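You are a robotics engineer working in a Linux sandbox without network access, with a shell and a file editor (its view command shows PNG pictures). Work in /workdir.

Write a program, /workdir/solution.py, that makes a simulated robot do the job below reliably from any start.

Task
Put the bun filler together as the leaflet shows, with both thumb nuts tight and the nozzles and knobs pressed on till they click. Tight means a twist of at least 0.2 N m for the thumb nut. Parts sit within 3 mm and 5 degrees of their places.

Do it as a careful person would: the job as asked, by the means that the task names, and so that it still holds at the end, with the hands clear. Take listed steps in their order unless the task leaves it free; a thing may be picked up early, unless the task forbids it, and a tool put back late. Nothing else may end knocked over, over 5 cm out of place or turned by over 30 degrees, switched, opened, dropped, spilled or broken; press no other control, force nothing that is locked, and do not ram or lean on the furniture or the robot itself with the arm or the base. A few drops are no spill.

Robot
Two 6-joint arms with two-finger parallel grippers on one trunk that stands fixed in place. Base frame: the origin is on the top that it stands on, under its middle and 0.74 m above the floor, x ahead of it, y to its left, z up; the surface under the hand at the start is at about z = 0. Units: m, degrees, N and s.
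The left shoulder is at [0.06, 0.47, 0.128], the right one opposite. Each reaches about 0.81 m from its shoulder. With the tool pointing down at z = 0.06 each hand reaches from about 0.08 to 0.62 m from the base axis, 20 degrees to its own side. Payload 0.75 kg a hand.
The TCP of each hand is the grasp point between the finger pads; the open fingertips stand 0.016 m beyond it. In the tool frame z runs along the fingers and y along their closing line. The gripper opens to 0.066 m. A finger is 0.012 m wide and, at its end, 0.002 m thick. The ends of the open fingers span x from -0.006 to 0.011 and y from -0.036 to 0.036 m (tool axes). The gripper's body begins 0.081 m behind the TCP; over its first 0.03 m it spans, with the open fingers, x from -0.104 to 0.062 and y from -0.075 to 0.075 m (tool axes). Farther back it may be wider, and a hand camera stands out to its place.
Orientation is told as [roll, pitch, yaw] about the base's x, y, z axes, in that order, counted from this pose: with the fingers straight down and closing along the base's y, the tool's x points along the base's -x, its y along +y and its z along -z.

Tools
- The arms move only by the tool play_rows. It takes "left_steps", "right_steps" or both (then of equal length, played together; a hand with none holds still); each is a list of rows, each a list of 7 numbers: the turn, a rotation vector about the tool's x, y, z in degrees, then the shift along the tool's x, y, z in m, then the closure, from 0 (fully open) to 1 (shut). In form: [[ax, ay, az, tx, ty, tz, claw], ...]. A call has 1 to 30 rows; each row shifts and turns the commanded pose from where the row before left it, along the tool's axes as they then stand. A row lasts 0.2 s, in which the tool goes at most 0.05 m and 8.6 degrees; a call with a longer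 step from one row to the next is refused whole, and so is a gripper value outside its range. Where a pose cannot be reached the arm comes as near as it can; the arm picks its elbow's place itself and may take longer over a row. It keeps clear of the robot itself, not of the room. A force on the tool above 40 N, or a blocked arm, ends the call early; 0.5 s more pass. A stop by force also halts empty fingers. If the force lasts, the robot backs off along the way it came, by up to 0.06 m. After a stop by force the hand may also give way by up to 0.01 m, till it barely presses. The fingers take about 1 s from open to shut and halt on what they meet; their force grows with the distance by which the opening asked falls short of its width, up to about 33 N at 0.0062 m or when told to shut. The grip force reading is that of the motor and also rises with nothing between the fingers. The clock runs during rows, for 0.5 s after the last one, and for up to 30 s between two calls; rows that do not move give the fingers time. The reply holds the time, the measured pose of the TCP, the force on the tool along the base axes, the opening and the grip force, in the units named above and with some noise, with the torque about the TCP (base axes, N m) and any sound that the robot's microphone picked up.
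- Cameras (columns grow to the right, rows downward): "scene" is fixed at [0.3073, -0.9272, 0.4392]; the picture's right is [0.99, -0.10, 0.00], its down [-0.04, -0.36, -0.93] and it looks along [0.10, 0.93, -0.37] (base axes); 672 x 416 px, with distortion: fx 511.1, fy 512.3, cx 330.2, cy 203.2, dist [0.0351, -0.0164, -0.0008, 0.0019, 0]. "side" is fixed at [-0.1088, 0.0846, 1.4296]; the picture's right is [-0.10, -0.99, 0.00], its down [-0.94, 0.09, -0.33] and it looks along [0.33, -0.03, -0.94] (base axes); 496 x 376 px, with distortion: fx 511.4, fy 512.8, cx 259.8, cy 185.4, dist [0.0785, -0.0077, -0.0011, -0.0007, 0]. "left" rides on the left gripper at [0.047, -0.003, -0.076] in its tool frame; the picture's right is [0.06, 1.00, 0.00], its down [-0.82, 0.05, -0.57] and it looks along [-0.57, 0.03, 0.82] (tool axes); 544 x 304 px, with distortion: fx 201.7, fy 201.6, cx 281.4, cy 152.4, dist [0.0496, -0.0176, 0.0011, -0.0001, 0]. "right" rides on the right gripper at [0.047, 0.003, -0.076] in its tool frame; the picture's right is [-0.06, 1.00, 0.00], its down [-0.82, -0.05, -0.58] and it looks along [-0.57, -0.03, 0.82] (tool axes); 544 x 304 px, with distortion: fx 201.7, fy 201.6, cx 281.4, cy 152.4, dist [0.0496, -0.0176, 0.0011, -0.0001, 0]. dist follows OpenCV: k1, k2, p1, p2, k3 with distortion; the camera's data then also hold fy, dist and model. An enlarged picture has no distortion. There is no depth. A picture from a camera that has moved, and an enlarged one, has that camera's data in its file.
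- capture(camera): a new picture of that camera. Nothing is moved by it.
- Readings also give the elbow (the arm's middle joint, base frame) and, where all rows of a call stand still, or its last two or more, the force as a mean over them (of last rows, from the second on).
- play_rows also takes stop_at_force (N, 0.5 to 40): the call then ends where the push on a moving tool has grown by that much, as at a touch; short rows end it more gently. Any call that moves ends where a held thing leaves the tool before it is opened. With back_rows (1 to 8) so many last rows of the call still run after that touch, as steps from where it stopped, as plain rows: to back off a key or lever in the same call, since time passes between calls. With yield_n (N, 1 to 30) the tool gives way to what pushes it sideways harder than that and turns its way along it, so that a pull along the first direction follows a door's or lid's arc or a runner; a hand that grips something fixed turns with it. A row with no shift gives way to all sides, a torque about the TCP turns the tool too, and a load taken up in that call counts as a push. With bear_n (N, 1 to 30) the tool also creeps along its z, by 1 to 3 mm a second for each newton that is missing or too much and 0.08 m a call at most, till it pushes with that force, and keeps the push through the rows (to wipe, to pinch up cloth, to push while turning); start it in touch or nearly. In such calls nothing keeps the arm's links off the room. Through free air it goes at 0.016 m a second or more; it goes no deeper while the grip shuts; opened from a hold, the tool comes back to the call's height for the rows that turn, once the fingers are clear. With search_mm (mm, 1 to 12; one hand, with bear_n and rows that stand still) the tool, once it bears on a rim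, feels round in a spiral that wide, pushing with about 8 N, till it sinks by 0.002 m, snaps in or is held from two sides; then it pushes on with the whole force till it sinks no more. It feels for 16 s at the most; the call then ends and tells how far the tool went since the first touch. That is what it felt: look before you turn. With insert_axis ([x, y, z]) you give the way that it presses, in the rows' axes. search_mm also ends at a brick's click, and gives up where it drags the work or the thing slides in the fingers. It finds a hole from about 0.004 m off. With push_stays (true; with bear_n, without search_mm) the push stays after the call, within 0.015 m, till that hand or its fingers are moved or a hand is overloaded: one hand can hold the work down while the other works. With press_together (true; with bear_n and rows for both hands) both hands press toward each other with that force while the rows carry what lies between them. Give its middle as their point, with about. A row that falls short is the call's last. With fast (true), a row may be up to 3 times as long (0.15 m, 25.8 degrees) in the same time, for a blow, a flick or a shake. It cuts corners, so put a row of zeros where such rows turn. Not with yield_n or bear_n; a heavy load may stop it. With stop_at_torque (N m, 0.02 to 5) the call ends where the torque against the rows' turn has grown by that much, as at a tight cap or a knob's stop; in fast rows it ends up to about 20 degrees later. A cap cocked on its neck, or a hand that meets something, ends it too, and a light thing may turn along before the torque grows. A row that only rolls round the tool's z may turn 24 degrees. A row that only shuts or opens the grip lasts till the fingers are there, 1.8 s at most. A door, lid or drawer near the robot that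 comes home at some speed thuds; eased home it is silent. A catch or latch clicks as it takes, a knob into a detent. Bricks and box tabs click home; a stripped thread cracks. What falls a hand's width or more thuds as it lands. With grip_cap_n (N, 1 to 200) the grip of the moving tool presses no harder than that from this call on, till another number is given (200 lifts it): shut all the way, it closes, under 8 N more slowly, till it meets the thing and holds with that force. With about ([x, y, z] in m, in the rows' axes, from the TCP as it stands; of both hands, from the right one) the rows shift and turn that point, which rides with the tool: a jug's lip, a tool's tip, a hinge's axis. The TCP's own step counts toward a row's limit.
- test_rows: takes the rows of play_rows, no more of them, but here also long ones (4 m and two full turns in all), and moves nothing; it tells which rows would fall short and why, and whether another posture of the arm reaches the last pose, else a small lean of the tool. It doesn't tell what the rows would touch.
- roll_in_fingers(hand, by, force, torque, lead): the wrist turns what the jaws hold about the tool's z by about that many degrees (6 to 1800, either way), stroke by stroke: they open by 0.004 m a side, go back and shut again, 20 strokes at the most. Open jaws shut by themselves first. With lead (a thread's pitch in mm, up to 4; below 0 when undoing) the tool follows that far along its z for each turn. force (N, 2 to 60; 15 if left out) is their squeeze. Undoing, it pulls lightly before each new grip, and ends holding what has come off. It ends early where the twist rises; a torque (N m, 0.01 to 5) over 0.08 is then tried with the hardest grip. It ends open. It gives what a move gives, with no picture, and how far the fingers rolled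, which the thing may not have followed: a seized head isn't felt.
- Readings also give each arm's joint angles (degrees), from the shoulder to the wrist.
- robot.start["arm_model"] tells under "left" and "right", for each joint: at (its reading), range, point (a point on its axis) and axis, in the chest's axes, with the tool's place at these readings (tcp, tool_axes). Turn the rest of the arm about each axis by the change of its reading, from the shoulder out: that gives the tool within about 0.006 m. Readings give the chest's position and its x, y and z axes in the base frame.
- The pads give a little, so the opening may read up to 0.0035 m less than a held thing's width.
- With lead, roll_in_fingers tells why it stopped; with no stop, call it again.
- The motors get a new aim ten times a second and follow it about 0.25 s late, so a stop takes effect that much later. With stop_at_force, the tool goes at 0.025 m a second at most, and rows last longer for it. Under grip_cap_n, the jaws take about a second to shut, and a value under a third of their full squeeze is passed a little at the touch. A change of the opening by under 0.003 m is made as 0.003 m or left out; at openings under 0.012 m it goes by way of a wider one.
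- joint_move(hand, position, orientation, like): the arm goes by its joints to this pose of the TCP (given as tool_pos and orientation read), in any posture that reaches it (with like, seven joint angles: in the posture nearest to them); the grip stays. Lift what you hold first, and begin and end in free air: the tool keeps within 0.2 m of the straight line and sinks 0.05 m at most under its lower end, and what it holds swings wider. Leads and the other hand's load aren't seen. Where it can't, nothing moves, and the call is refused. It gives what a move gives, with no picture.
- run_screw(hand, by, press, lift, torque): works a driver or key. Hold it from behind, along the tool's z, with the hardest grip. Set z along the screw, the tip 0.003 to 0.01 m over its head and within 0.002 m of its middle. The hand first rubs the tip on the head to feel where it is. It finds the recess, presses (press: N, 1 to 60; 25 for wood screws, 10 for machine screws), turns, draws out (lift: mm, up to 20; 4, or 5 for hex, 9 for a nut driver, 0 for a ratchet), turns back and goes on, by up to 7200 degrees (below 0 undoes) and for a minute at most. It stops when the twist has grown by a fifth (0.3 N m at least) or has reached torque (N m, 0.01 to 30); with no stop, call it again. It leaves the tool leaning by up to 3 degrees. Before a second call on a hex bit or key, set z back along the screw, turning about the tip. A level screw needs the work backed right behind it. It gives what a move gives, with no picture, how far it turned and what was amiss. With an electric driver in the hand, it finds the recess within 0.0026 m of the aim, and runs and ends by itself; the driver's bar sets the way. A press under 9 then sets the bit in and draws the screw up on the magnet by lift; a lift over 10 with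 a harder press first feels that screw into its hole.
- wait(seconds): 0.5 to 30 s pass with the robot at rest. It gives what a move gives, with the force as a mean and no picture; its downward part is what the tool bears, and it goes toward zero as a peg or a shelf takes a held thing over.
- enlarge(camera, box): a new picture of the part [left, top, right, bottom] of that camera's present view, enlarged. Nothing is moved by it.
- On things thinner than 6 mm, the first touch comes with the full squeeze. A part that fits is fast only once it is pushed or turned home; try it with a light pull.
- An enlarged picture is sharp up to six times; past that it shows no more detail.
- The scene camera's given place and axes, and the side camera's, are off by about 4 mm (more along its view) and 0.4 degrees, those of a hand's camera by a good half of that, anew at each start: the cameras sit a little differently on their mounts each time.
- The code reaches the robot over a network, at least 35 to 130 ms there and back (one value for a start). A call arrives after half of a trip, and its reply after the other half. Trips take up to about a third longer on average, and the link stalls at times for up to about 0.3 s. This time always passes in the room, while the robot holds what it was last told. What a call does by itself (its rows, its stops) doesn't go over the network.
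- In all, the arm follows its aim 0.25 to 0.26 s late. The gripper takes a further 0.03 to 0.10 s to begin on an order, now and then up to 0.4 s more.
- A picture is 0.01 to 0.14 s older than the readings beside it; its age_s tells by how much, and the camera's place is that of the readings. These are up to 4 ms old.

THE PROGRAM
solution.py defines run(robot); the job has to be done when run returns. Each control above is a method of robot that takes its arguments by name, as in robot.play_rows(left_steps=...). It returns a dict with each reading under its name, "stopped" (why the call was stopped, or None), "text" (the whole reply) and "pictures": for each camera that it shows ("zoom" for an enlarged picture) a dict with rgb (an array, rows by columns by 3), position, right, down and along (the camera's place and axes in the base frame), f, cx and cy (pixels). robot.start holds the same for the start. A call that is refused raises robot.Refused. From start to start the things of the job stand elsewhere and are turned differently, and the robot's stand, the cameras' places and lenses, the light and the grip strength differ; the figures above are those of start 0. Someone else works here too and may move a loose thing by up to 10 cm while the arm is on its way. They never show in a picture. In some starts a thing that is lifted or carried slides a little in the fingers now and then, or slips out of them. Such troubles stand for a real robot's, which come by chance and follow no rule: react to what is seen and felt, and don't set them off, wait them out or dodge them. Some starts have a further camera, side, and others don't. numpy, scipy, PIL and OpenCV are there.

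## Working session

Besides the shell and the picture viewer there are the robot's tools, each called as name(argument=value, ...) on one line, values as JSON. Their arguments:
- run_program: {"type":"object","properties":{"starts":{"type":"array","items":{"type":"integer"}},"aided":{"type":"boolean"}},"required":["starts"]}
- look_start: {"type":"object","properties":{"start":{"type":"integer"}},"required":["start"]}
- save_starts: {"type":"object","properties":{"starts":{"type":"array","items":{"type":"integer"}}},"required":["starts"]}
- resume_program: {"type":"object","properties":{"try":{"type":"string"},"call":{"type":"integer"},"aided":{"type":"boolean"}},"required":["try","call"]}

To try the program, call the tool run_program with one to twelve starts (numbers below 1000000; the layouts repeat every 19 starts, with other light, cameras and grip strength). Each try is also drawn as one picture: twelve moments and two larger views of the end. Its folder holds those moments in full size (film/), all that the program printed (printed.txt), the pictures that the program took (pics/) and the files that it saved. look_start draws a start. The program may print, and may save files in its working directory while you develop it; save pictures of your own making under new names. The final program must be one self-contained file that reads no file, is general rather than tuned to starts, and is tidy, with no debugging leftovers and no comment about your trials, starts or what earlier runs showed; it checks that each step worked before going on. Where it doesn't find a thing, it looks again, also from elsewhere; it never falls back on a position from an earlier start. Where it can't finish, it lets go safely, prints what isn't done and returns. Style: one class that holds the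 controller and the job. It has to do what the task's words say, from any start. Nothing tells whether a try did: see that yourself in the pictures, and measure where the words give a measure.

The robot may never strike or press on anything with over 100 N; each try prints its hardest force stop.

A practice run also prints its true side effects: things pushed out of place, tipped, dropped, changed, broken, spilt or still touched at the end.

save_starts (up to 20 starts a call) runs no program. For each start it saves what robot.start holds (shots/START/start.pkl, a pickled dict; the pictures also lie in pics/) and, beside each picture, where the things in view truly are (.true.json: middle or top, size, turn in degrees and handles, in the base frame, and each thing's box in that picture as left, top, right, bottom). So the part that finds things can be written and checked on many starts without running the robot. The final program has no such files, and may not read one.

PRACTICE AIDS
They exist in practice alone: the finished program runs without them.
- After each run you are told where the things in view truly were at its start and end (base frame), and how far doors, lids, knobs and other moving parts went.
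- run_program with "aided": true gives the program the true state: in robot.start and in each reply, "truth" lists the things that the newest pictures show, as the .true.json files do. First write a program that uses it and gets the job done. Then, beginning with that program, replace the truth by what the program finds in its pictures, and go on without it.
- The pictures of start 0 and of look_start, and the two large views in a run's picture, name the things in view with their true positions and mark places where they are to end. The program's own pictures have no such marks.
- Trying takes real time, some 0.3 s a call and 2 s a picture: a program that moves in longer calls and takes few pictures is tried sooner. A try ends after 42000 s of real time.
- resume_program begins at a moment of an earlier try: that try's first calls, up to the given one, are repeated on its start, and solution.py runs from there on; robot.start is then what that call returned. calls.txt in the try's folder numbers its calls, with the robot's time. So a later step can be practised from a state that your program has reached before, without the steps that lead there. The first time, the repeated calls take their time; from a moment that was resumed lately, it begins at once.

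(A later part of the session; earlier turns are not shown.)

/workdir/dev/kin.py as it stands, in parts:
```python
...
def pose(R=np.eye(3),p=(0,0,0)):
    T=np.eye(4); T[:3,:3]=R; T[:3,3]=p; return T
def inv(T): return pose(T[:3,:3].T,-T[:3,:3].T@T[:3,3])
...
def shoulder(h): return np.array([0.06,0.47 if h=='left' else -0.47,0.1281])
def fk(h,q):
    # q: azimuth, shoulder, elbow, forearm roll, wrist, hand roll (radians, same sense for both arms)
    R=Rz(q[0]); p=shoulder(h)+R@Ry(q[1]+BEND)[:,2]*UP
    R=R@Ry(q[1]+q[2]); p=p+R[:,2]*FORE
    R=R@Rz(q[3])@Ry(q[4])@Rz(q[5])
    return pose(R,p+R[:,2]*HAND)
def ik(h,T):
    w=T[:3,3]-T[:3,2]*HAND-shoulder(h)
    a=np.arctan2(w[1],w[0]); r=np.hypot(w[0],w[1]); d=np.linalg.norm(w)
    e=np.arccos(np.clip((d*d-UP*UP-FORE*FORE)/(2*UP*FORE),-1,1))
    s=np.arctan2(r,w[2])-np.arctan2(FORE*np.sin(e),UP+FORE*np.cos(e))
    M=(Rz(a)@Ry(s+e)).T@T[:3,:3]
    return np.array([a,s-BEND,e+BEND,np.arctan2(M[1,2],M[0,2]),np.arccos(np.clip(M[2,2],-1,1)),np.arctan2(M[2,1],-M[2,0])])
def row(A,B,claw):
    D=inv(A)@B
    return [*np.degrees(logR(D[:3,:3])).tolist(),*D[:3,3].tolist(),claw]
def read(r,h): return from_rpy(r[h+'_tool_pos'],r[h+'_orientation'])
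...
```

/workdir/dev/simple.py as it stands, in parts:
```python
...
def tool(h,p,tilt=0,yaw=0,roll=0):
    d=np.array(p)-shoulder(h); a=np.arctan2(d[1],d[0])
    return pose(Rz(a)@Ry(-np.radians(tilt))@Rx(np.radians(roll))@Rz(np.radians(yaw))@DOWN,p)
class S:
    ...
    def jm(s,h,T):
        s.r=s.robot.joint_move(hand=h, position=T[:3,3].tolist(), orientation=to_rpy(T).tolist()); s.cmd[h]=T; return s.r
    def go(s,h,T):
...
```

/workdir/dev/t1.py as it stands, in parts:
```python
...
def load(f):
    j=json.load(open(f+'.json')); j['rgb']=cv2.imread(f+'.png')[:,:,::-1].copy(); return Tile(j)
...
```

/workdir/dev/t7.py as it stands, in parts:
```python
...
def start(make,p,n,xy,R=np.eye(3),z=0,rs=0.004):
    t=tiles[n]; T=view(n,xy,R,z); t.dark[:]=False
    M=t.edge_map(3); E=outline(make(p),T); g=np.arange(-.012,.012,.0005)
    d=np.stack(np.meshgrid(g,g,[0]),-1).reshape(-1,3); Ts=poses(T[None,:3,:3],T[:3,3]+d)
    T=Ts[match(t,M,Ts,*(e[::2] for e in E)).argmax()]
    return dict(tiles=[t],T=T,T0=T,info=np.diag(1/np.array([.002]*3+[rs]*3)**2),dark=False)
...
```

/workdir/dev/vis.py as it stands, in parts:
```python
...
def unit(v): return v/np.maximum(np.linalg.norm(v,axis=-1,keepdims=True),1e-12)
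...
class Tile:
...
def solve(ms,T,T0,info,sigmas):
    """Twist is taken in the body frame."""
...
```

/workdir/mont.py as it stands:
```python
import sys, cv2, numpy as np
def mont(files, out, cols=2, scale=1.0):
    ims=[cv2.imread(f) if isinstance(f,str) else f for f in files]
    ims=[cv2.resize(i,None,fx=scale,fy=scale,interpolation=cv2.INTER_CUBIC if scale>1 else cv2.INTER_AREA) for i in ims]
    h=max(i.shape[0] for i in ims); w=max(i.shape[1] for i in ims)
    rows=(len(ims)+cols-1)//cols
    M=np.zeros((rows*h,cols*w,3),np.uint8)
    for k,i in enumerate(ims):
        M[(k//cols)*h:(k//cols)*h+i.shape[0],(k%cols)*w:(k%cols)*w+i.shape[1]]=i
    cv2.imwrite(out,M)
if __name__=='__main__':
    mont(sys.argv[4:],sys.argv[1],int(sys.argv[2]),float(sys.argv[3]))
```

View /workdir/v/a.png

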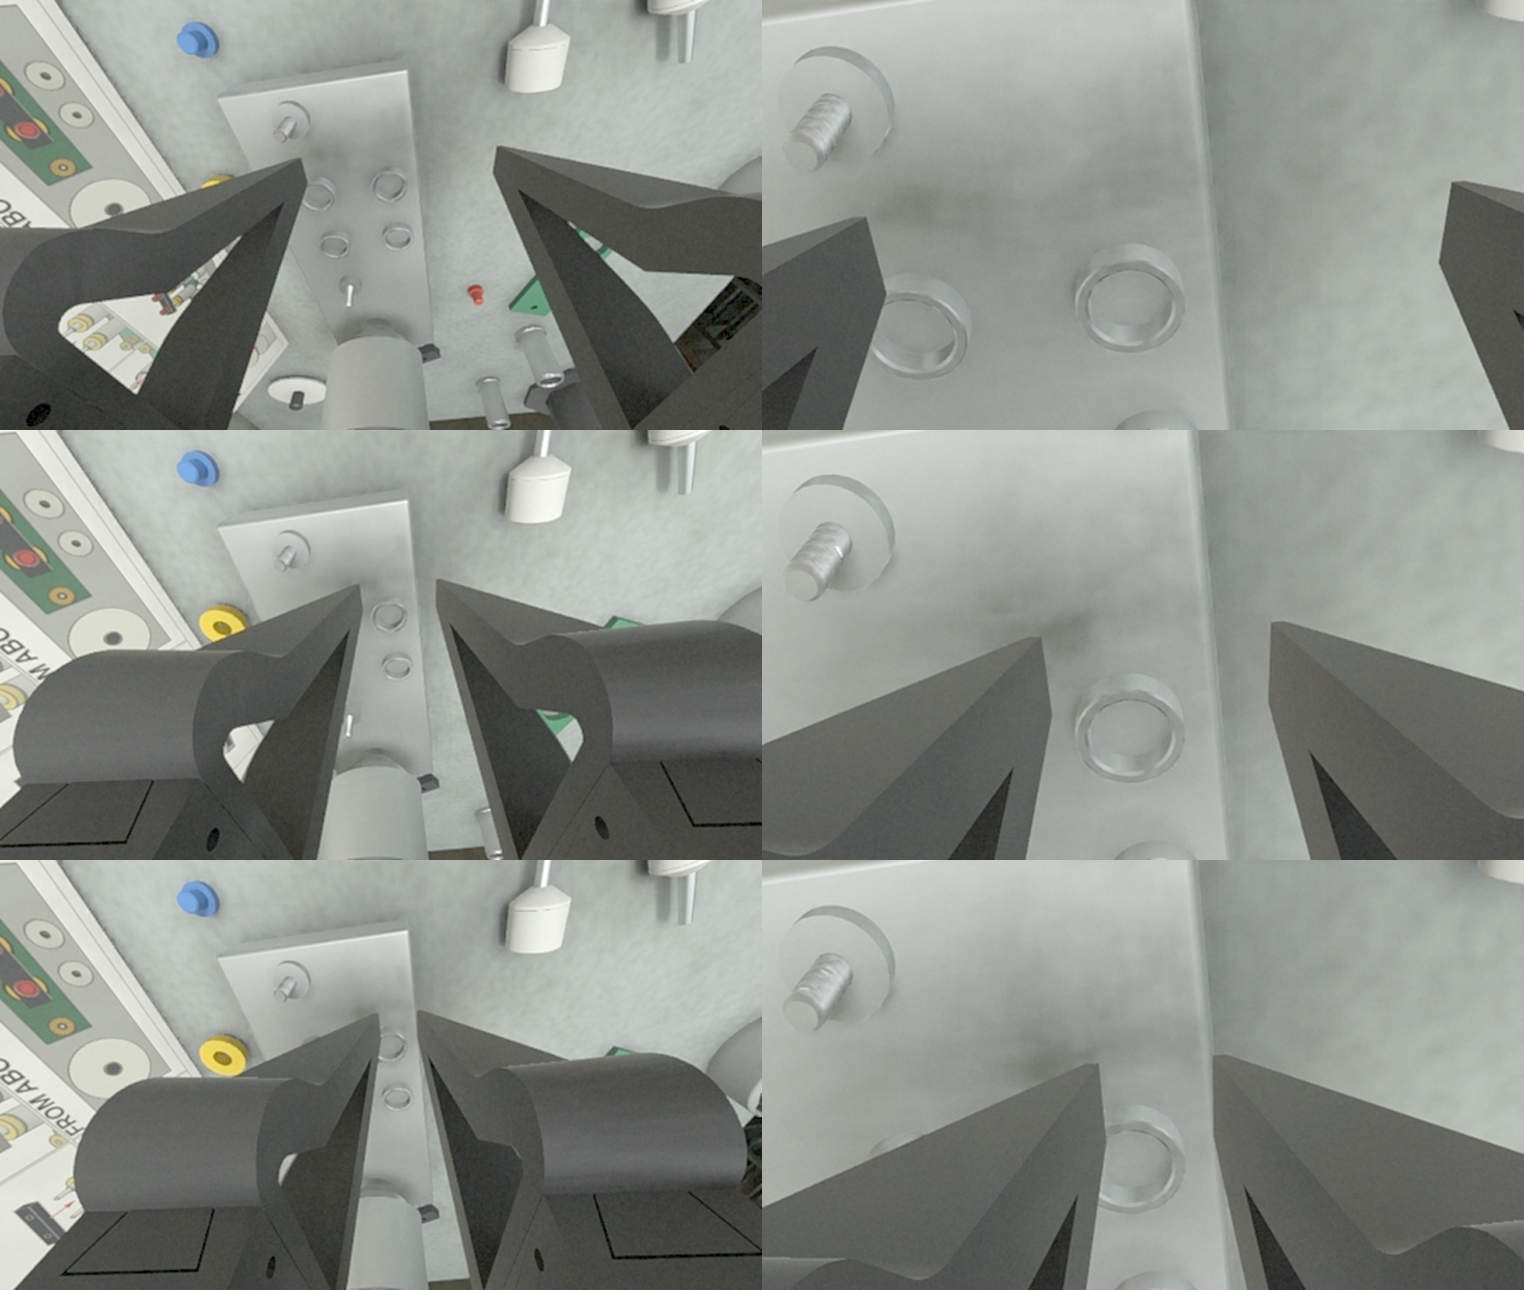

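```bash
cd /workdir/dev; cat > t9.py <<'E'
from vis import *
import pickle,json
from scipy.optimize import least_squares
L=pickle.load(open('../runs/007_start0/log.pkl','rb'))
S=1.4
def ray(i,k,u,v):
    l=L[i]; t=Tile(l['P'][k]); C=inv(read(l['r'],'right'))@t.T
    r={6:0,10:430,12:860}[i]; u=(u-762*k+.5)/S-.5; v=(v-r+.5)/S-.5
    return C[:3,3]*1000,unit(C[:3,:3]@[(u-t.c[0])/t.f,(v-t.c[1])/t.f,1])
W={6:33,10:23.1*0+13.2,12:6.6}
def tri(obs):
    A=np.zeros((3,3));b=np.zeros(3);R=[]
    for i,k,sg,u,v in obs:
        o,d=ray(i,k,u,v); o=o-[0,sg*W[i],0]; R.append((o,d)); M=np.eye(3)-np.outer(d,d); A+=M;b+=M@o
    p=np.linalg.solve(A,b); return p.round(1),[round(np.linalg.norm(np.cross(p-o,d)),2) for o,d in R]
print('cam',ray(6,0,0,0)[0])
print('A l',tri([(6,1,-1,866,217),(10,1,-1,1042,637),(12,1,-1,1098,1064)]))
print('A r',tri([(6,1,1,1452,182),(10,1,1,1271,621),(12,1,1,1214,1055)]))
print('B l',tri([(6,1,-1,885,293),(10,1,-1,1052,715),(12,1,-1,1106,1142)]))
print('B r',tri([(6,1,1,1439,262),(10,1,1,1269,703),(12,1,1,1214,1136)]))
print('A2 l',tri([(6,1,-1,853,219),(10,1,-1,1029,638),(12,1,-1,1085,1065)]))
print('hole l',tri([(6,1,-1,816,346),(10,1,-1,1014,766),(12,1,-1,1078,1193)]))
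print('hole r',tri([(6,1,1,1513,310),(10,1,1,1310,751),(12,1,1,1244,1184)]))
print('knee l',tri([(6,0,-1,160,232),(10,0,-1,283,658),(12,0,-1,322,1086)]))
print('bulge in l',tri([(6,0,-1,3,305),(10,0,-1,193,730),(12,0,-1,257,1160)]))
print('bulge out l',tri([(10,0,-1,14,745),(12,0,-1,75,1174)]))
print('bulge top out l',tri([(10,0,-1,85,652),(12,0,-1,140,1080)]))
print('screw l',tri([(6,0,-1,38,413),(10,0,-1,212,838),(12,0,-1,272,1267)]))
def line(obs):
    N=[];c=[]
    for i,k,sg,a,b in obs:
        o,d=ray(i,k,*a); _,e=ray(i,k,*b); n=unit(np.cross(d,e)); N.append(n); c.append(n@(o-[0,sg*W[i],0]))
    N=np.array(N);c=np.array(c)
    return [np.r_[np.linalg.lstsq(N[:,:2],c-N[:,2]*z,rcond=None)[0],z].round(1) for z in (16,0,-20,-40)]
print('outer l',line([(6,0,-1,(297,159),(117,230)),(10,1,-1,(1029,638),(762,744)),(12,1,-1,(1085,1065),(762,1208))]))
print('far l',line([(6,0,-1,(307,183),(232,430)),(10,0,-1,(362,612),(325,860)),(12,0,-1,(381,1040),(356,1290))]))
print('far r',line([(6,0,1,(494,173),(601,430)),(10,0,1,(436,606),(495,860)),(12,0,1,(417,1036),(459,1290))]))
E
python3 t9.py
```

```text
cam [ 46.43983047   2.98901905 -75.51925523]
A l (array([ 8.5,  1.8, 15.9]), [np.float64(0.07), np.float64(0.15), np.float64(0.13)])
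A r (array([ 8.9,  1.4, 15.8]), [np.float64(0.04), np.float64(0.15), np.float64(0.12)])
B l (array([-1. ,  1.8, 15.3]), [np.float64(0.14), np.float64(0.11), np.float64(0.12)])
B r (array([-1.1,  1.3, 15.7]), [np.float64(0.22), np.float64(0.09), np.float64(0.15)])
A2 l (array([ 8.5,  0.3, 15.8]), [np.float64(0.04), np.float64(0.16), np.float64(0.12)])
hole l (array([ 2.5,  0. , -2.1]), [np.float64(0.11), np.float64(0.11), np.float64(0.13)])
hole r (array([ 2.4,  3.3, -1.7]), [np.float64(0.1), np.float64(0.04), np.float64(0.07)])
knee l (array([ 19.6,  -3.6, -39.1]), [np.float64(0.32), np.float64(0.2), np.float64(0.23)])
bulge in l (array([ 24.2,  -5.5, -57. ]), [np.float64(0.42), np.float64(0.03), np.float64(0.39)])
bulge out l (array([ 23.4, -24.5, -57.6]), [np.float64(0.13), np.float64(0.13)])
bulge top out l (array([ 28.7, -21.2, -48.8]), [np.float64(0.1), np.float64(0.1)])
screw l (array([ 12.4,  -5.9, -62.1]), [np.float64(0.21), np.float64(0.07), np.float64(0.19)])
outer l [array([ 6.2, -5.5, 16. ]), array([  6. , -21.8,   0. ]), array([  5.6, -42.1, -20. ]), array([  5.3, -62.4, -40. ])]
far l [array([-0.6,  1.9, 16. ]), array([-5.9,  0.9,  0. ]), array([-12.6,  -0.4, -20. ]), array([-19.2,  -1.7, -40. ])]
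far r [array([ 0.5,  1.2, 16. ]), array([-4.1,  2. ,  0. ]), array([ -9.9,   3.1, -20. ]), array([-15.6,   4.2, -40. ])]
```

```bash
cd /workdir; python3 - <<'E'
import sys; sys.path.insert(0,'dev')
from kin import *
import pickle,cv2,json,os
from mont import mont
ims=[]
for s in range(19):
    S=pickle.load(open(f'shots/{s}/start.pkl','rb'))
    e=[]
    for h in ('left','right'):
        T=read(S,h); q=ik(h,T); e.append(np.abs(np.abs(np.degrees(q))-np.abs(np.array(S[h+'_joint angles'])[[0,1,3,4,5,6]])).max().round(2))
    tr=json.load(open(f'shots/{s}/pics/000_scene.true.json'))['things']
    print(s,e,S['chest position'],S['left_tool_pos'],S['right_tool_pos'],np.round(S['pictures']['scene']['position'],2),'side' in S['pictures'],set(t['foot_top_z'][0] for t in tr))
    # top-down rectified view
    out=[]
    for cam in ('side','scene'):
        if cam not in S['pictures']: continue
        P=S['pictures'][cam]; out.append((-P['along'][2],cam))
    cam=max(out)[1]; P=S['pictures'][cam]
    X,Y=np.meshgrid(np.arange(0.95,-0.15,-0.004),np.arange(0.75,-0.75,-0.004),indexing='ij')
    D=np.stack([X,Y,0*X],-1)-P['position']; z=D@P['along']
    u=P['cx']+P['f']*(D@P['right'])/z; v=P['cy']+P['f']*(D@P['down'])/z
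    im=cv2.remap(np.ascontiguousarray(P['rgb'][:,:,::-1]),u.astype('f'),v.astype('f'),cv2.INTER_LINEAR)
    im=(255*(im/255.)**0.7).astype(np.uint8)
    for y in (-.5,0,.5): cv2.line(im,(int((.75-y)/.004),0),(int((.75-y)/.004),274),(0,255,255),1)
    cv2.putText(im,f'{s} {cam}',(3,15),0,.5,(0,0,255)); ims.append(im)
mont(ims,'v/a.png',5,1)
E
```

```text
0 [np.float64(0.07), np.float64(0.06)] [0.0001, -0.0, 0.1281] [0.3192, 0.1544, 0.2322] [0.2797, -0.0758, 0.2651] [ 0.31 -0.93  0.44] True {0.0}
1 [np.float64(0.06), np.float64(0.15)] [-0.0003, 0.0001, 0.1281] [0.3016, 0.1866, 0.2558] [0.3379, -0.1058, 0.232] [ 0.17 -0.87  0.41] True {0.0}
2 [np.float64(0.11), np.float64(0.05)] [0.0002, -0.0001, 0.128] [0.3386, 0.1048, 0.2327] [0.3016, -0.1869, 0.3029] [-0.24 -0.02  1.43] True {0.0}
3 [np.float64(0.09), np.float64(0.1)] [-0.0, -0.0, 0.1279] [0.3092, 0.1729, 0.233] [0.3503, -0.054, 0.2315] [ 0.32 -0.9   0.55] True {0.0}
4 [np.float64(0.11), np.float64(0.06)] [0.0001, -0.0, 0.1281] [0.2735, 0.3167, 0.3139] [0.396, -0.4701, 0.2045] [ 0.02 -0.86  0.5 ] True {0.0}
5 [np.float64(0.12), np.float64(0.08)] [-0.0001, -0.0001, 0.128] [0.3212, 0.1509, 0.2615] [0.3319, -0.124, 0.2318] [-0.27  0.61  0.43] True {0.0}
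6 [np.float64(0.06), np.float64(0.08)] [-0.0001, -0.0001, 0.128] [0.3222, 0.2676, 0.2334] [0.3396, -0.1015, 0.2317] [0.21 1.   0.4 ] True {0.0}
7 [np.float64(0.06), np.float64(0.09)] [0.0001, -0.0, 0.128] [0.3533, 0.3069, 0.2687] [0.3455, -0.0783, 0.2315] [ 0.63 -0.86  0.43] True {0.0}
8 [np.float64(0.14), np.float64(0.12)] [0.0, -0.0, 0.1279] [0.2745, 0.0938, 0.282] [0.3224, -0.1469, 0.2327] [-0.51  0.88  0.57] True {0.0}
9 [np.float64(0.11), np.float64(0.16)] [0.0, 0.0, 0.1281] [0.4014, 0.3609, 0.2327] [0.3523, -0.0406, 0.2303] [ 0.09 -0.84  0.4 ] True {0.0}
10 [np.float64(0.06), np.float64(0.12)] [-0.0001, -0.0001, 0.1281] [0.4003, 0.2999, 0.2332] [0.2897, -0.0106, 0.2303] [ 0.13 -0.81  0.39] True {0.0}
11 [np.float64(0.07), np.float64(0.05)] [0.0001, 0.0001, 0.128] [0.2972, 0.1936, 0.3036] [0.3343, -0.1173, 0.2318] [ 0.37 -0.91  0.37] True {0.0}
12 [np.float64(0.05), np.float64(0.08)] [0.0, 0.0, 0.1281] [0.3334, 0.1206, 0.233] [0.3033, -0.1831, 0.2762] [-0.44  0.65  0.39] True {0.0}
13 [np.float64(0.06), np.float64(0.2)] [-0.0, -0.0, 0.1279] [0.2974, 0.1931, 0.2584] [0.276, -0.0906, 0.2807] [-0.32  0.66  0.53] True {0.0}
14 [np.float64(0.05), np.float64(0.17)] [0.0001, -0.0001, 0.1278] [0.3171, 0.1582, 0.2328] [0.3466, -0.0746, 0.2316] [ 0.37 -0.9   0.53] True {0.0}
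15 [np.float64(0.05), np.float64(0.21)] [-0.0002, -0.0, 0.1279] [0.2786, 0.0813, 0.2704] [0.3309, -0.1269, 0.2559] [ 0.13 -0.93  0.48] True {0.0}
16 [np.float64(0.07), np.float64(0.1)] [-0.0, -0.0001, 0.1281] [0.3282, 0.1341, 0.2324] [0.3187, -0.1545, 0.2706] [ 0.33 -0.99  0.45] True {0.0}
17 [np.float64(0.06), np.float64(0.17)] [0.0, -0.0001, 0.128] [0.3154, 0.1617, 0.2327] [0.3393, -0.1019, 0.2314] [-0.32  0.6   0.53] True {0.0}
18 [np.float64(0.14), np.float64(0.1)] [0.0, -0.0001, 0.1281] [0.3255, 0.1408, 0.2531] [0.3307, -0.1271, 0.232] [ 0.24 -0.96  0.41] True {0.0}
```

View /workdir/v/a.png

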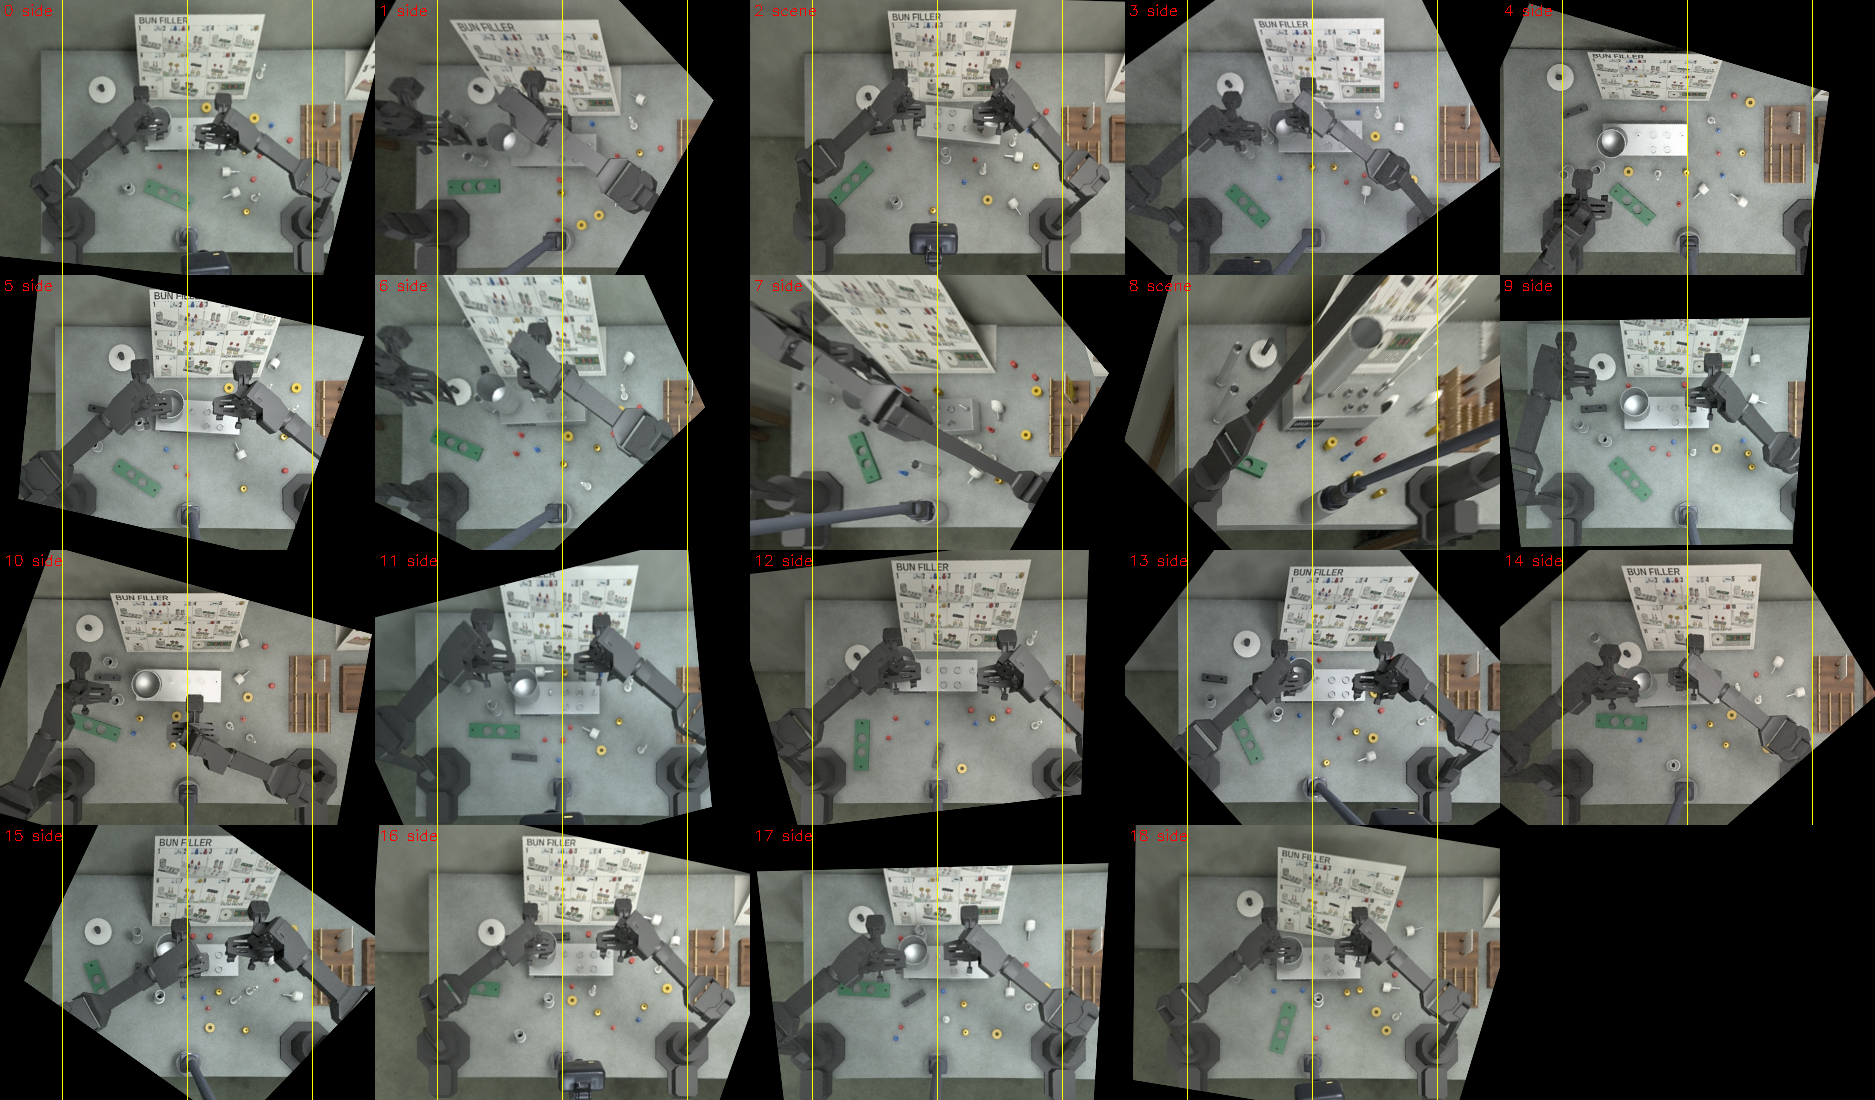

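```bash
cd /workdir; cat > solution.py <<'E'
import sys; sys.path.insert(0,'/workdir/dev')
from simple import *
def run(robot):
    s=S(robot); log=[]
    def rec(tag,h,r): log.append(dict(tag=tag,h=h,cmd=s.cmd[h],T=read(r,h),F=r[h+'_force'],M=r[h+'_torque'],t=r['time_s']))
    def play(h,Ts,tag,still=0):
        rows=[]
        for U in Ts: rows.append(row(s.cmd[h],U,0)); s.cmd[h]=U
        rec(tag,h,robot.play_rows(**{h+'_steps':rows+[[0]*7]*still}))
    for h,sg in (('left',1),('right',-1)): s.jm(h,tool(h,(0.25,0.38*sg,0.28)))
    for h,sg in (('left',1),('right',-1)):
        d=np.array([0.24,-0.47*sg]);d/=np.linalg.norm(d)
        for k,(r,tilt,z) in enumerate(((0.55,25,0.14),(0.3,0,0.14),(0.42,10,0.14),(0.5,0,0.14),(0.64,35,0.2))):
            T=tool(h,[*(shoulder(h)[:2]+d*r),z],tilt); s.go(h,T)
            if k==0:
                for i in range(8): play(h,[pose(p=(0,0,-2e-5))@s.cmd[h]],'tiny')
                for i in range(16): play(h,[pose(p=(0,0,-1e-3))@s.cmd[h]],'down1')
                for i in range(16): play(h,[pose(p=(5e-4,0,0))@s.cmd[h]],'x.5')
                s.go(h,T)
            for sgn in (1,-1,1,-1):
                q=ik(h,s.cmd[h]); dq=np.radians([1,2.6,2.2,1.5,1.5,1.5])*sgn*np.array([1,-1,1,1,1,1])
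                play(h,[fk(h,q+dq*u) for u in (.4,.7,.9,1)],f'edge{k}',1)
                if k==0:
                    for i in range(6): play(h,[fk(h,ik(h,s.cmd[h])+np.sign(dq)*np.radians(0.08))],'creep')
        s.go(h,tool(h,(0.25,0.38*sg,0.28)))
    pickle.dump(log,open('log.pkl','wb'))
E
```

```text
(no output)
```

run_program(starts=[0,3], aided=true)

```text
start 0: the program ran to its end; ended at 214 s after 198 calls; force stops 0; side effects: none; picture: runs/008_start0/film.png
truly, at the start (base frame, m): filler base middle [0.404, 0.005, 0.076], turned -90.0 degrees; inlet valve middle [0.282, 0.111, 0.011], turned -2.0 degrees; outlet valve middle [0.475, -0.188, 0.011], turned 172.0 degrees; pump barrel middle [0.193, 0.233, 0.035], turned -137.0 degrees; piston middle [0.638, -0.284, 0.044], turned 81.0 degrees; rod guide middle [0.47, -0.263, 0.008], turned 119.0 degrees; inlet valve middle [0.323, -0.285, 0.011], turned 68.0 degrees; outlet valve middle [0.444, -0.332, 0.011], turned -169.0 degrees; pump barrel middle [0.245, 0.395, 0.035], turned -36.0 degrees; piston middle [0.156, -0.262, 0.044], turned -156.0 degrees; rod guide middle [0.513, -0.074, 0.008], turned -97.0 degrees; clamp plate middle [0.17, 0.075, 0.005], turned 67.0 degrees; push bar middle [0.381, 0.266, 0.007], turned -153.0 degrees; hopper lid middle [0.585, 0.338, 0.018], turned 109.0 degrees; thumb nut middle [0.34, -0.228, 0.011], turned 26.0 degrees; nozzle middle [0.169, -0.168, 0.018], turned 114.0 degrees
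truly, at the end (base frame, m): filler base middle [0.404, 0.005, 0.076], turned -90.0 degrees; inlet valve middle [0.282, 0.111, 0.011], turned -2.0 degrees; outlet valve middle [0.475, -0.188, 0.011], turned 172.0 degrees; pump barrel middle [0.193, 0.233, 0.035], turned -137.0 degrees; piston middle [0.638, -0.284, 0.044], turned 81.0 degrees; rod guide middle [0.47, -0.263, 0.008], turned 119.0 degrees; inlet valve middle [0.323, -0.285, 0.011], turned 68.0 degrees; outlet valve middle [0.444, -0.332, 0.011], turned -169.0 degrees; pump barrel middle [0.245, 0.395, 0.035], turned -36.0 degrees; piston middle [0.156, -0.262, 0.044], turned -156.0 degrees; rod guide middle [0.513, -0.074, 0.008], turned -97.0 degrees; clamp plate middle [0.17, 0.075, 0.005], turned 67.0 degrees; push bar middle [0.381, 0.266, 0.007], turned -153.0 degrees; hopper lid middle [0.585, 0.338, 0.018], turned 109.0 degrees; thumb nut middle [0.34, -0.228, 0.011], turned 26.0 degrees; nozzle middle [0.169, -0.168, 0.018], turned 114.0 degrees

start 3: the program ran to its end; ended at 230 s after 198 calls; force stops 1, the hardest at 40 N; side effects: none; picture: runs/008_start3/film.png
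truly, at the start (base frame, m): filler base middle [0.397, -0.03, 0.076], turned -90.0 degrees; inlet valve middle [0.223, -0.129, 0.011], turned -15.0 degrees; outlet valve middle [0.502, -0.176, 0.011], turned -11.0 degrees; pump barrel middle [0.399, 0.182, 0.035], turned 104.0 degrees; piston middle [0.507, -0.045, 0.044], turned -97.0 degrees; rod guide middle [0.23, -0.391, 0.008], turned -113.0 degrees; inlet valve middle [0.251, -0.2, 0.011], turned -144.0 degrees; outlet valve middle [0.24, 0.138, 0.011], turned 126.0 degrees; pump barrel middle [0.339, 0.258, 0.035], turned 80.0 degrees; piston middle [0.487, -0.255, 0.044], turned 12.0 degrees; rod guide middle [0.404, -0.245, 0.008], turned -90.0 degrees; clamp plate middle [0.129, 0.265, 0.005], turned 46.0 degrees; push bar middle [0.437, 0.275, 0.007], turned -148.0 degrees; hopper lid middle [0.606, 0.331, 0.018], turned 118.0 degrees; thumb nut middle [0.281, -0.08, 0.011], turned -3.0 degrees; nozzle middle [0.169, -0.205, 0.018], turned 171.0 degrees
truly, at the end (base frame, m): filler base middle [0.4, -0.023, 0.076], turned -92.0 degrees; inlet valve middle [0.223, -0.129, 0.011], turned -15.0 degrees; outlet valve middle [0.502, -0.176, 0.011], turned -11.0 degrees; pump barrel middle [0.399, 0.182, 0.035], turned 104.0 degrees; piston middle [0.507, -0.045, 0.044], turned -97.0 degrees; rod guide middle [0.23, -0.391, 0.008], turned -113.0 degrees; inlet valve middle [0.251, -0.2, 0.011], turned -144.0 degrees; outlet valve middle [0.24, 0.138, 0.011], turned 126.0 degrees; pump barrel middle [0.339, 0.258, 0.035], turned 80.0 degrees; piston middle [0.487, -0.255, 0.044], turned 12.0 degrees; rod guide middle [0.404, -0.245, 0.008], turned -90.0 degrees; clamp plate middle [0.129, 0.265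, 0.005], turned 46.0 degrees; push bar middle [0.437, 0.275, 0.007], turned -148.0 degrees; hopper lid middle [0.606, 0.331, 0.018], turned 118.0 degrees; thumb nut middle [0.281, -0.08, 0.011], turned -3.0 degrees; nozzle middle [0.169, -0.205, 0.018], turned 171.0 degrees
stopped in row 15 (left hand): the force on the tool passed its limit at 40 N (the readings are from after the stop); the commanded pose is now the measured one
```

```bash
cd /workdir/dev; cat > t10.py <<'E'
from kin import *
import pickle
np.set_printoptions(precision=2,suppress=True,linewidth=200)
L=pickle.load(open('../runs/008_start0/log.pkl','rb'))
q0=None
for e in L:
    h=e['h']
    if h=='left' and not e['tag'].startswith('edge'): continue
    qc,qm=ik(h,e['cmd']),ik(h,e['T'])
    if q0 is None and h=='right': q0=qc;p0=e['cmd'][:3,3]
    if e['tag'].startswith('edge'): print(h[0],e['tag'],'lag',np.degrees(qm-qc),np.degrees(qc).round(),e['F'])
    else: print(e['tag'],'lag',np.degrees(qm-qc),'q',np.degrees(qm-q0),'p',(e['T'][:3,3]-p0)*1000)
E
python3 t10.py | cut -c1-150 | awk 'NR<=20 || NR>20' | sed 's/  */ /g'
```

```text
l edge0 lag [-0.1 2.63 -0.51 -0.16 0.22 0.02] [-62. 20. 81. 1. 55. 2.] [5.9, -9.9, 0.2]
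l edge0 lag [-0.04 0.3 0.78 0.29 0.44 -0.29] [-62. 22. 79. 0. 54. 0.] [-4.9, 9.4, -0.9]
l edge0 lag [-0.25 2.55 -0.02 -0.07 -0.18 -0.47] [-62. 20. 81. 1. 55. 1.] [4.0, -8.5, -0.8]
l edge0 lag [ 0.17 0.15 1.13 0.09 -0.17 0.19] [-62. 22. 79. 0. 54. 0.] [-3.4, 5.7, -0.1]
l edge1 lag [-0.11 1.37 0.06 -0.17 -0.47 -0.06] [-62. -11. 119. 1. 73. 1.] [3.0, -7.2, -0.5]
l edge1 lag [-0.17 0.26 0.8 0.53 0.04 -0.08] [-63. -8. 117. -0. 72. -0.] [-3.6, 6.4, -1.7]
l edge1 lag [-0.23 1.5 0.03 -0.08 -0.56 -0.4 ] [-62. -11. 119. 1. 73. 1.] [2.6, -6.3, -0.9]
l edge1 lag [0.19 0.22 0.61 0.22 0.28 0.17] [-63. -8. 117. -0. 72. -0.] [-3.3, 7.0, -1.5]
l edge2 lag [-0.29 1.7 0.13 0.11 -0.38 -0.33] [-62. 5. 101. 1. 66. 2.] [3.5, -9.4, -0.6]
l edge2 lag [-0.1 0.15 0.69 0.42 0.26 -0.03] [-63. 7. 99. -0. 64. 0.] [-2.1, 6.5, -1.1]
l edge2 lag [-0.15 1.94 0.02 0.11 -0.21 -0.28] [-62. 5. 101. 1. 66. 2.] [3.6, -6.2, -1.2]
l edge2 lag [-0.21 0.2 0.81 0.58 0.19 -0.41] [-63. 7. 99. -0. 64. 0.] [-3.2, 7.5, -1.5]
l edge3 lag [-0.37 2.53 -0.29 0.17 -0.18 -0.29] [-62. 27. 66. 1. 88. 2.] [6.4, -12.2, 0.8]
l edge3 lag [-0.04 0.34 0.71 0.4 0.04 0.18] [-63. 30. 64. -0. 86. 0.] [-2.8, 5.9, -0.5]
l edge3 lag [-0.33 2.56 -0.11 0.17 -0.18 -0.35] [-62. 27. 66. 2. 88. 2.] [6.2, -11.5, 1.7]
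l edge3 lag [0.06 0.49 0.38 0.31 0.53 0.19] [-63. 30. 64. -0. 86. 0.] [-4.9, 10.4, -0.8]
l edge4 lag [-0.12 2.73 0.25 0.03 -0.05 -0.13] [-62. 34. 50. 1. 62. 1.] [6.0, -10.9, 0.2]
l edge4 lag [0.03 0.52 0.56 0.16 0.21 0.16] [-63. 37. 47. -0. 61. -0.] [-2.2, 6.3, -0.9]
l edge4 lag [-0.18 2.97 -0.38 0.17 0.25 -0.24] [-62. 34. 50. 1. 62. 1.] [7.7, -14.9, 1.6]
l edge4 lag [0.01 0.39 0.96 0.29 0.25 0.08] [-63. 37. 47. -0. 61. -0.] [-6.6, 14.3, -3.7]
tiny lag [-0.27 -0.13 1.2 -0.19 0.23 0. ] q [-0.27 -0.13 1.2 -0.19 0.23 0. ] p [ 0.07 -6.63 -6.98]
tiny lag [-0.28 -0.17 1.27 -0.13 0.1 -0.13] q [-0.28 -0.17 1.28 -0.13 0.09 -0.13] p [ 0.07 -6.53 -6.88]
tiny lag [-0.27 -0.14 1.22 -0.14 0.12 -0.12] q [-0.27 -0.14 1.22 -0.14 0.11 -0.12] p [ 0.07 -6.33 -6.88]
tiny lag [-0.26 -0.11 1.13 -0.14 0.18 -0.11] q [-0.26 -0.11 1.14 -0.14 0.17 -0.11] p [ 0.07 -6.13 -6.68]
tiny lag [-0.25 -0.09 1.1 -0.15 0.19 -0.1 ] q [-0.25 -0.09 1.11 -0.15 0.18 -0.1 ] p [ 0.07 -6.03 -6.68]
tiny lag [-0.25 -0.08 1.06 -0.15 0.22 -0.09] q [-0.25 -0.08 1.07 -0.15 0.21 -0.09] p [ 0.07 -5.93 -6.58]
tiny lag [-0.24 -0.05 1. -0.16 0.25 -0.08] q [-0.24 -0.04 1.02 -0.16 0.23 -0.08] p [ 0.07 -5.73 -6.58]
tiny lag [-0.23 -0.09 1.09 -0.16 0.1 -0.07] q [-0.23 -0.08 1.11 -0.16 0.08 -0.07] p [ 0.07 -5.63 -6.58]
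down1 lag [-0.23 0.07 0.96 -0.09 0.27 -0.02] q [-0.23 0.11 1.11 -0.09 0.07 -0.02] p [-0.13 -5.53 -8.48]
down1 lag [-0.2 0.06 0.79 -0.1 0.25 0.01] q [-0.2 0.15 1.07 -0.1 -0.12 0.01] p [ 0.07 -4.73 -8.28]
down1 lag [-0.1 0.03 0.67 -0.15 0.3 0.14] q [-0.1 0.16 1.08 -0.15 -0.24 0.14] p [-0.53 -4.03 -8.28]
down1 lag [-0.09 0.14 0.55 -0.16 0.41 0.15] q [-0.09 0.32 1.08 -0.16 -0.3 0.15] p [-0.53 -3.83 -9.68]
down1 lag [-0.09 0.11 0.38 -0.15 0.32 0.15] q [-0.09 0.32 1.04 -0.15 -0.56 0.15] p [-0.03 -2.93 -9.08]
down1 lag [-0.05 0.17 0.32 -0.17 0.41 0.19] q [-0.05 0.43 1.11 -0.17 -0.64 0.19] p [ -0.33 -2.83 -10.48]
down1 lag [-0.02 0.2 0.17 -0.32 0.43 0.32] q [-0.02 0.5 1.08 -0.32 -0.78 0.32] p [ -0.03 -2.33 -10.78]
down1 lag [-0.02 0.33 0.02 -0.32 0.45 0.31] q [-0.02 0.68 1.06 -0.32 -0.93 0.31] p [ 0.27 -1.83 -12.08]
down1 lag [-0.02 0.43 -0.1 -0.32 0.47 0.31] q [-0.02 0.82 1.06 -0.32 -1.08 0.31] p [ 0.47 -1.43 -13.28]
down1 lag [ 0.01 0.49 -0.34 -0.34 0.45 0.35] q [ 0.01 0.93 0.95 -0.34 -1.27 0.35] p [ 0.77 -0.33 -13.28]
down1 lag [-0. 0.34 -0.17 -0.28 0.33 0.21] q [-0. 0.83 1.24 -0.28 -1.56 0.21] p [ 0.57 -0.63 -13.78]
down1 lag [-0.04 0.35 -0.09 -0.18 0.34 0.21] q [-0.04 0.88 1.44 -0.18 -1.72 0.21] p [ 0.47 -1.03 -15.38]
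down1 lag [-0.03 0.3 -0.16 -0.19 0.46 0.23] q [-0.03 0.89 1.49 -0.19 -1.77 0.23] p [ 0.37 -1.03 -15.68]
down1 lag [-0.02 0.38 -0.23 -0.19 0.46 0.24] q [-0.02 1.01 1.53 -0.19 -1.94 0.24] p [ 0.47 -0.73 -16.88]
down1 lag [-0.01 0.34 -0.29 -0.2 0.55 0.25] q [-0.01 1.02 1.59 -0.2 -2.01 0.25] p [ 0.37 -0.73 -17.28]
down1 lag [-0. 0.48 -0.44 -0.21 0.56 0.26] q [-0. 1.21 1.56 -0.21 -2.17 0.26] p [ 0.57 -0.13 -18.68]
x.5 lag [ 0.05 0.49 -0.41 -0.23 0.62 0.33] q [-0.01 1.27 1.52 -0.2 -2.08 0.26] p [ 0.57 -0.23 -19.08]
x.5 lag [ 0.15 0.44 -0.29 -0.29 0.55 0.46] q [ 0.04 1.26 1.57 -0.23 -2.13 0.32] p [ 0.17 -0.13 -19.28]
x.5 lag [ 0.2 0.39 -0.15 -0.32 0.46 0.52] q [ 0.04 1.25 1.64 -0.23 -2.19 0.31] p [ 0.17 -0.23 -19.58]
x.5 lag [ 0.17 0.39 -0.16 -0.37 0.57 0.43] q [-0.05 1.3 1.56 -0.25 -2.05 0.16] p [ 0.97 -0.73 -19.68]
x.5 lag [ 0.2 0.35 -0.05 -0.39 0.5 0.48] q [-0.07 1.3 1.59 -0.25 -2.09 0.14] p [ 1.07 -0.83 -19.88]
x.5 lag [ 0.26 0.32 0.05 -0.42 0.43 0.55] q [-0.07 1.32 1.63 -0.25 -2.14 0.14] p [ 1.07 -0.83 -20.18]
x.5 lag [ 0.25 0.28 0.2 -0.42 0.32 0.54] q [-0.13 1.32 1.7 -0.21 -2.22 0.06] p [ 1.47 -1.13 -20.58]
x.5 lag [ 0.29 0.3 0.21 -0.44 0.38 0.59] q [-0.15 1.39 1.65 -0.21 -2.13 0.04] p [ 1.57 -1.23 -20.98]
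x.5 lag [ 0.27 0.27 0.34 -0.51 0.29 0.52] q [-0.22 1.4 1.7 -0.24 -2.2 -0.09] p [ 2.27 -1.63 -21.38]
x.5 lag [ 0.31 0.23 0.4 -0.53 0.26 0.57] q [-0.23 1.41 1.69 -0.24 -2.2 -0.11] p [ 2.37 -1.63 -21.38]
x.5 lag [ 0.25 0.25 0.41 -0.5 0.24 0.49] q [-0.35 1.47 1.62 -0.17 -2.2 -0.26] p [ 3.37 -1.83 -21.58]
x.5 lag [ 0.29 0.22 0.47 -0.52 0.21 0.55] q [-0.36 1.48 1.61 -0.17 -2.19 -0.27] p [ 3.47 -1.83 -21.58]
x.5 lag [ 0.34 0.18 0.54 -0.55 0.17 0.6 ] q [-0.37 1.5 1.61 -0.16 -2.2 -0.28] p [ 3.57 -1.83 -21.68]
x.5 lag [ 0.37 0.22 0.58 -0.57 0.2 0.65] q [-0.39 1.57 1.57 -0.16 -2.15 -0.3 ] p [ 3.67 -1.93 -22.28]
x.5 lag [ 0.39 0.33 0.55 -0.58 0.12 0.66] q [-0.43 1.74 1.47 -0.13 -2.2 -0.36] p [ 4.27 -1.53 -23.08]
x.5 lag [ 0.37 0.37 0.33 -0.57 0.3 0.64] q [-0.5 1.82 1.17 -0.1 -1.99 -0.44] p [ 5.07 -1.23 -22.28]
r edge0 lag [-0.14 2.26 0.33 0.07 -0.35 -0.08] [64. 20. 81. 2. 55. 1.] [6.2, 11.4, -0.9]
creep lag [-0.13 2.23 0.57 -0.17 -0.44 0.02] q [ 0.95 -0.46 2.85 1.41 1.15 1.6 ] p [-18.83 -8.63 -15.68]
creep lag [ 0.01 2.27 0.46 -0.06 -0.45 -0.05] q [ 1.17 -0.49 2.81 1.6 1.21 1.61] p [-21.23 -7.53 -15.18]
creep lag [-0.08 2.31 0.39 -0.01 -0.42 -0.22] q [ 1.16 -0.53 2.83 1.73 1.33 1.52] p [-21.63 -7.83 -15.08]
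creep lag [-0.01 2.4 0.24 -0.17 0.26 0.01] q [ 1.31 -0.52 2.76 1.65 2.08 1.83] p [-23.63 -9.23 -15.68]
creep lag [ 0.07 2.4 0.19 -0.24 0.21 0.18] q [ 1.47 -0.6 2.79 1.66 2.12 2.08] p [-25.13 -8.83 -15.18]
creep lag [ 0.01 2.41 0.17 -0.34 0.05 0.12] q [ 1.49 -0.67 2.84 1.64 2.03 2.1 ] p [-25.23 -8.73 -14.78]
r edge0 lag [ 0.23 0.26 0.65 -0.26 0.31 0.37] [63. 22. 79. 0. 54. 0.] [-5.2, -9.1, -0.9]
creep lag [ 0.27 0.36 0.63 -0.16 0.3 0.4 ] q [ 0.67 -0.04 1.03 0.24 0.7 0.8 ] p [-9.33 -2.73 -7.38]
creep lag [ 0.32 0.31 0.66 -0.06 0.41 0.44] q [ 0.64 -0.01 0.97 0.26 0.74 0.76] p [-9.03 -2.73 -7.28]
creep lag [ 0.32 0.45 0.4 -0.07 0.41 0.49] q [0.56 0.21 0.64 0.17 0.65 0.73] p [-7.33 -1.63 -7.08]
creep lag [0.23 0.49 0.35 0.09 0.59 0.37] q [0.39 0.33 0.51 0.25 0.75 0.53] p [-6.03 -2.03 -7.58]
creep lag [ 0.15 0.45 0.41 -0.08 -0.15 0.36] q [ 0.23 0.37 0.49 0. -0.06 0.44] p [-2.83 -0.63 -6.68]
creep lag [ 0.18 0.36 0.51 -0.09 -0.07 0.44] q [ 0.18 0.36 0.5 -0.09 -0.07 0.44] p [-2.13 -1.03 -6.68]
r edge0 lag [ 0.01 2.65 -0.2 -0.27 0.2 0.09] [64. 20. 81. 2. 55. 1.] [5.0, 9.3, -0.9]
creep lag [ 0.11 2.46 0.03 -0.39 0.08 0.11] q [ 1.19 -0.22 2.31 1.19 1.66 1.69] p [-20.03 -7.23 -15.08]
creep lag [-0.03 2.47 0.05 -0.12 -0.04 -0.14] q [ 1.13 -0.29 2.41 1.54 1.62 1.52] p [-20.53 -7.33 -14.98]
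creep lag [ 0.12 2.52 0.06 -0.34 -0.1 0.17] q [ 1.36 -0.32 2.5 1.4 1.65 1.91] p [-22.33 -7.03 -15.38]
creep lag [ 0.07 2.52 0.11 -0.23 -0.24 0.1 ] q [ 1.39 -0.4 2.63 1.59 1.58 1.92] p [-23.23 -7.03 -15.38]
creep lag [-0.01 2.52 0.4 -0.29 -0.31 0.02] q [ 1.39 -0.48 3. 1.61 1.6 1.92] p [-24.03 -8.53 -16.98]
creep lag [-0.04 2.53 0.35 -0.14 -0.15 -0.13] q [ 1.44 -0.55 3.03 1.84 1.83 1.85] p [-25.43 -8.83 -16.78]
r edge0 lag [ 0.54 0.39 0.41 -0.24 0.31 0.54] [63. 22. 79. 0. 54. 0.] [-3.4, -6.3, -0.5]
creep lag [ 0.44 0.44 0.44 -0.31 0.42 0.55] q [0.84 0.04 0.83 0.09 0.83 0.95] p [-10.13 -1.83 -6.98]
creep lag [ 0.51 0.38 0.46 -0.23 0.53 0.62] q [0.83 0.06 0.78 0.09 0.86 0.94] p [-10.03 -1.73 -6.88]
creep lag [ 0.3 0.39 0.45 -0.09 0.52 0.31] q [0.54 0.15 0.69 0.15 0.77 0.55] p [-7.43 -2.23 -6.98]
creep lag [0.15 0.37 0.5 0.1 0.06 0.11] q [0.31 0.21 0.66 0.26 0.23 0.27] p [-4.93 -1.43 -6.68]
creep lag [0.21 0.55 0.4 0.08 0.28 0.23] q [0.29 0.47 0.47 0.16 0.36 0.31] p [-4.23 -1.33 -8.08]
creep lag [0.11 0.47 0.41 0.17 0.22 0.04] q [0.11 0.47 0.41 0.17 0.22 0.04] p [-2.43 -1.43 -7.48]
r edge1 lag [ 0.09 1.6 0.14 -0.37 -0.27 0. ] [ 64. -11. 119. 1. 73. 2.] [4.1, 7.3, -1.3]
r edge1 lag [ 0.16 -0.17 1.1 0.43 -0.02 0.17] [ 63. -8. 117. -0. 72. 0.] [-3.7, -5.3, -0.7]
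r edge1 lag [ 0.33 1.74 -0.08 -0.47 -0.4 0.28] [ 64. -11. 119. 1. 73. 2.] [3.3, 6.4, -1.2]
r edge1 lag [0.42 0.27 0.59 0.12 0.24 0.53] [ 63. -8. 117. -0. 72. 0.] [-3.5, -6.7, -1.1]
r edge2 lag [ 0.27 2.06 0.23 -0.48 -0.43 0.27] [ 64. 5. 101. 1. 66. 2.] [4.9, 8.8, -0.8]
r edge2 lag [ 0.35 0.03 0.82 -0.18 0.35 0.47] [63. 7. 99. -0. 64. 0.] [-3.2, -7.3, -0.3]
r edge2 lag [ 0.08 1.96 0.13 -0.37 -0.23 0.25] [ 64. 5. 101. 1. 66. 2.] [3.8, 8.2, -1.0]
r edge2 lag [0.09 0.2 0.26 0.09 0.84 0.1 ] [63. 7. 99. -0. 64. 0.] [-3.7, -7.2, -1.5]
r edge3 lag [-0.11 2.7 -0.03 -0.11 -0.1 -0.22] [64. 27. 66. 2. 88. 1.] [6.6, 10.4, 0.3]
r edge3 lag [ 0.17 0.21 1.01 0. -0.12 0.22] [63. 30. 64. -0. 86. -0.] [-5.0, -10.0, -1.2]
r edge3 lag [-0.12 2.73 0.15 -0.32 -0.51 -0.22] [64. 27. 66. 1. 88. 1.] [5.8, 11.7, -0.6]
r edge3 lag [0.16 0.27 0.78 0.3 0.15 0.09] [63. 30. 64. -0. 86. -0.] [-5.2, -9.2, -1.3]
r edge4 lag [ 0.01 2.51 0.43 -0.39 -0.19 0. ] [64. 34. 50. 2. 62. 2.] [6.6, 13.9, 1.2]
r edge4 lag [0.07 0.53 0.35 0.2 0.02 0.08] [63. 37. 47. 0. 61. 0.] [0.8, 3.7, 3.6]
r edge4 lag [-0.06 2.93 0.05 -0.06 0.16 -0.11] [64. 34. 50. 2. 62. 1.] [3.5, 6.1, -2.3]
r edge4 lag [0.14 0.33 0.91 0.16 0.16 0.16] [63. 37. 47. 0. 61. -0.] [-5.1, -8.8, -1.3]
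```

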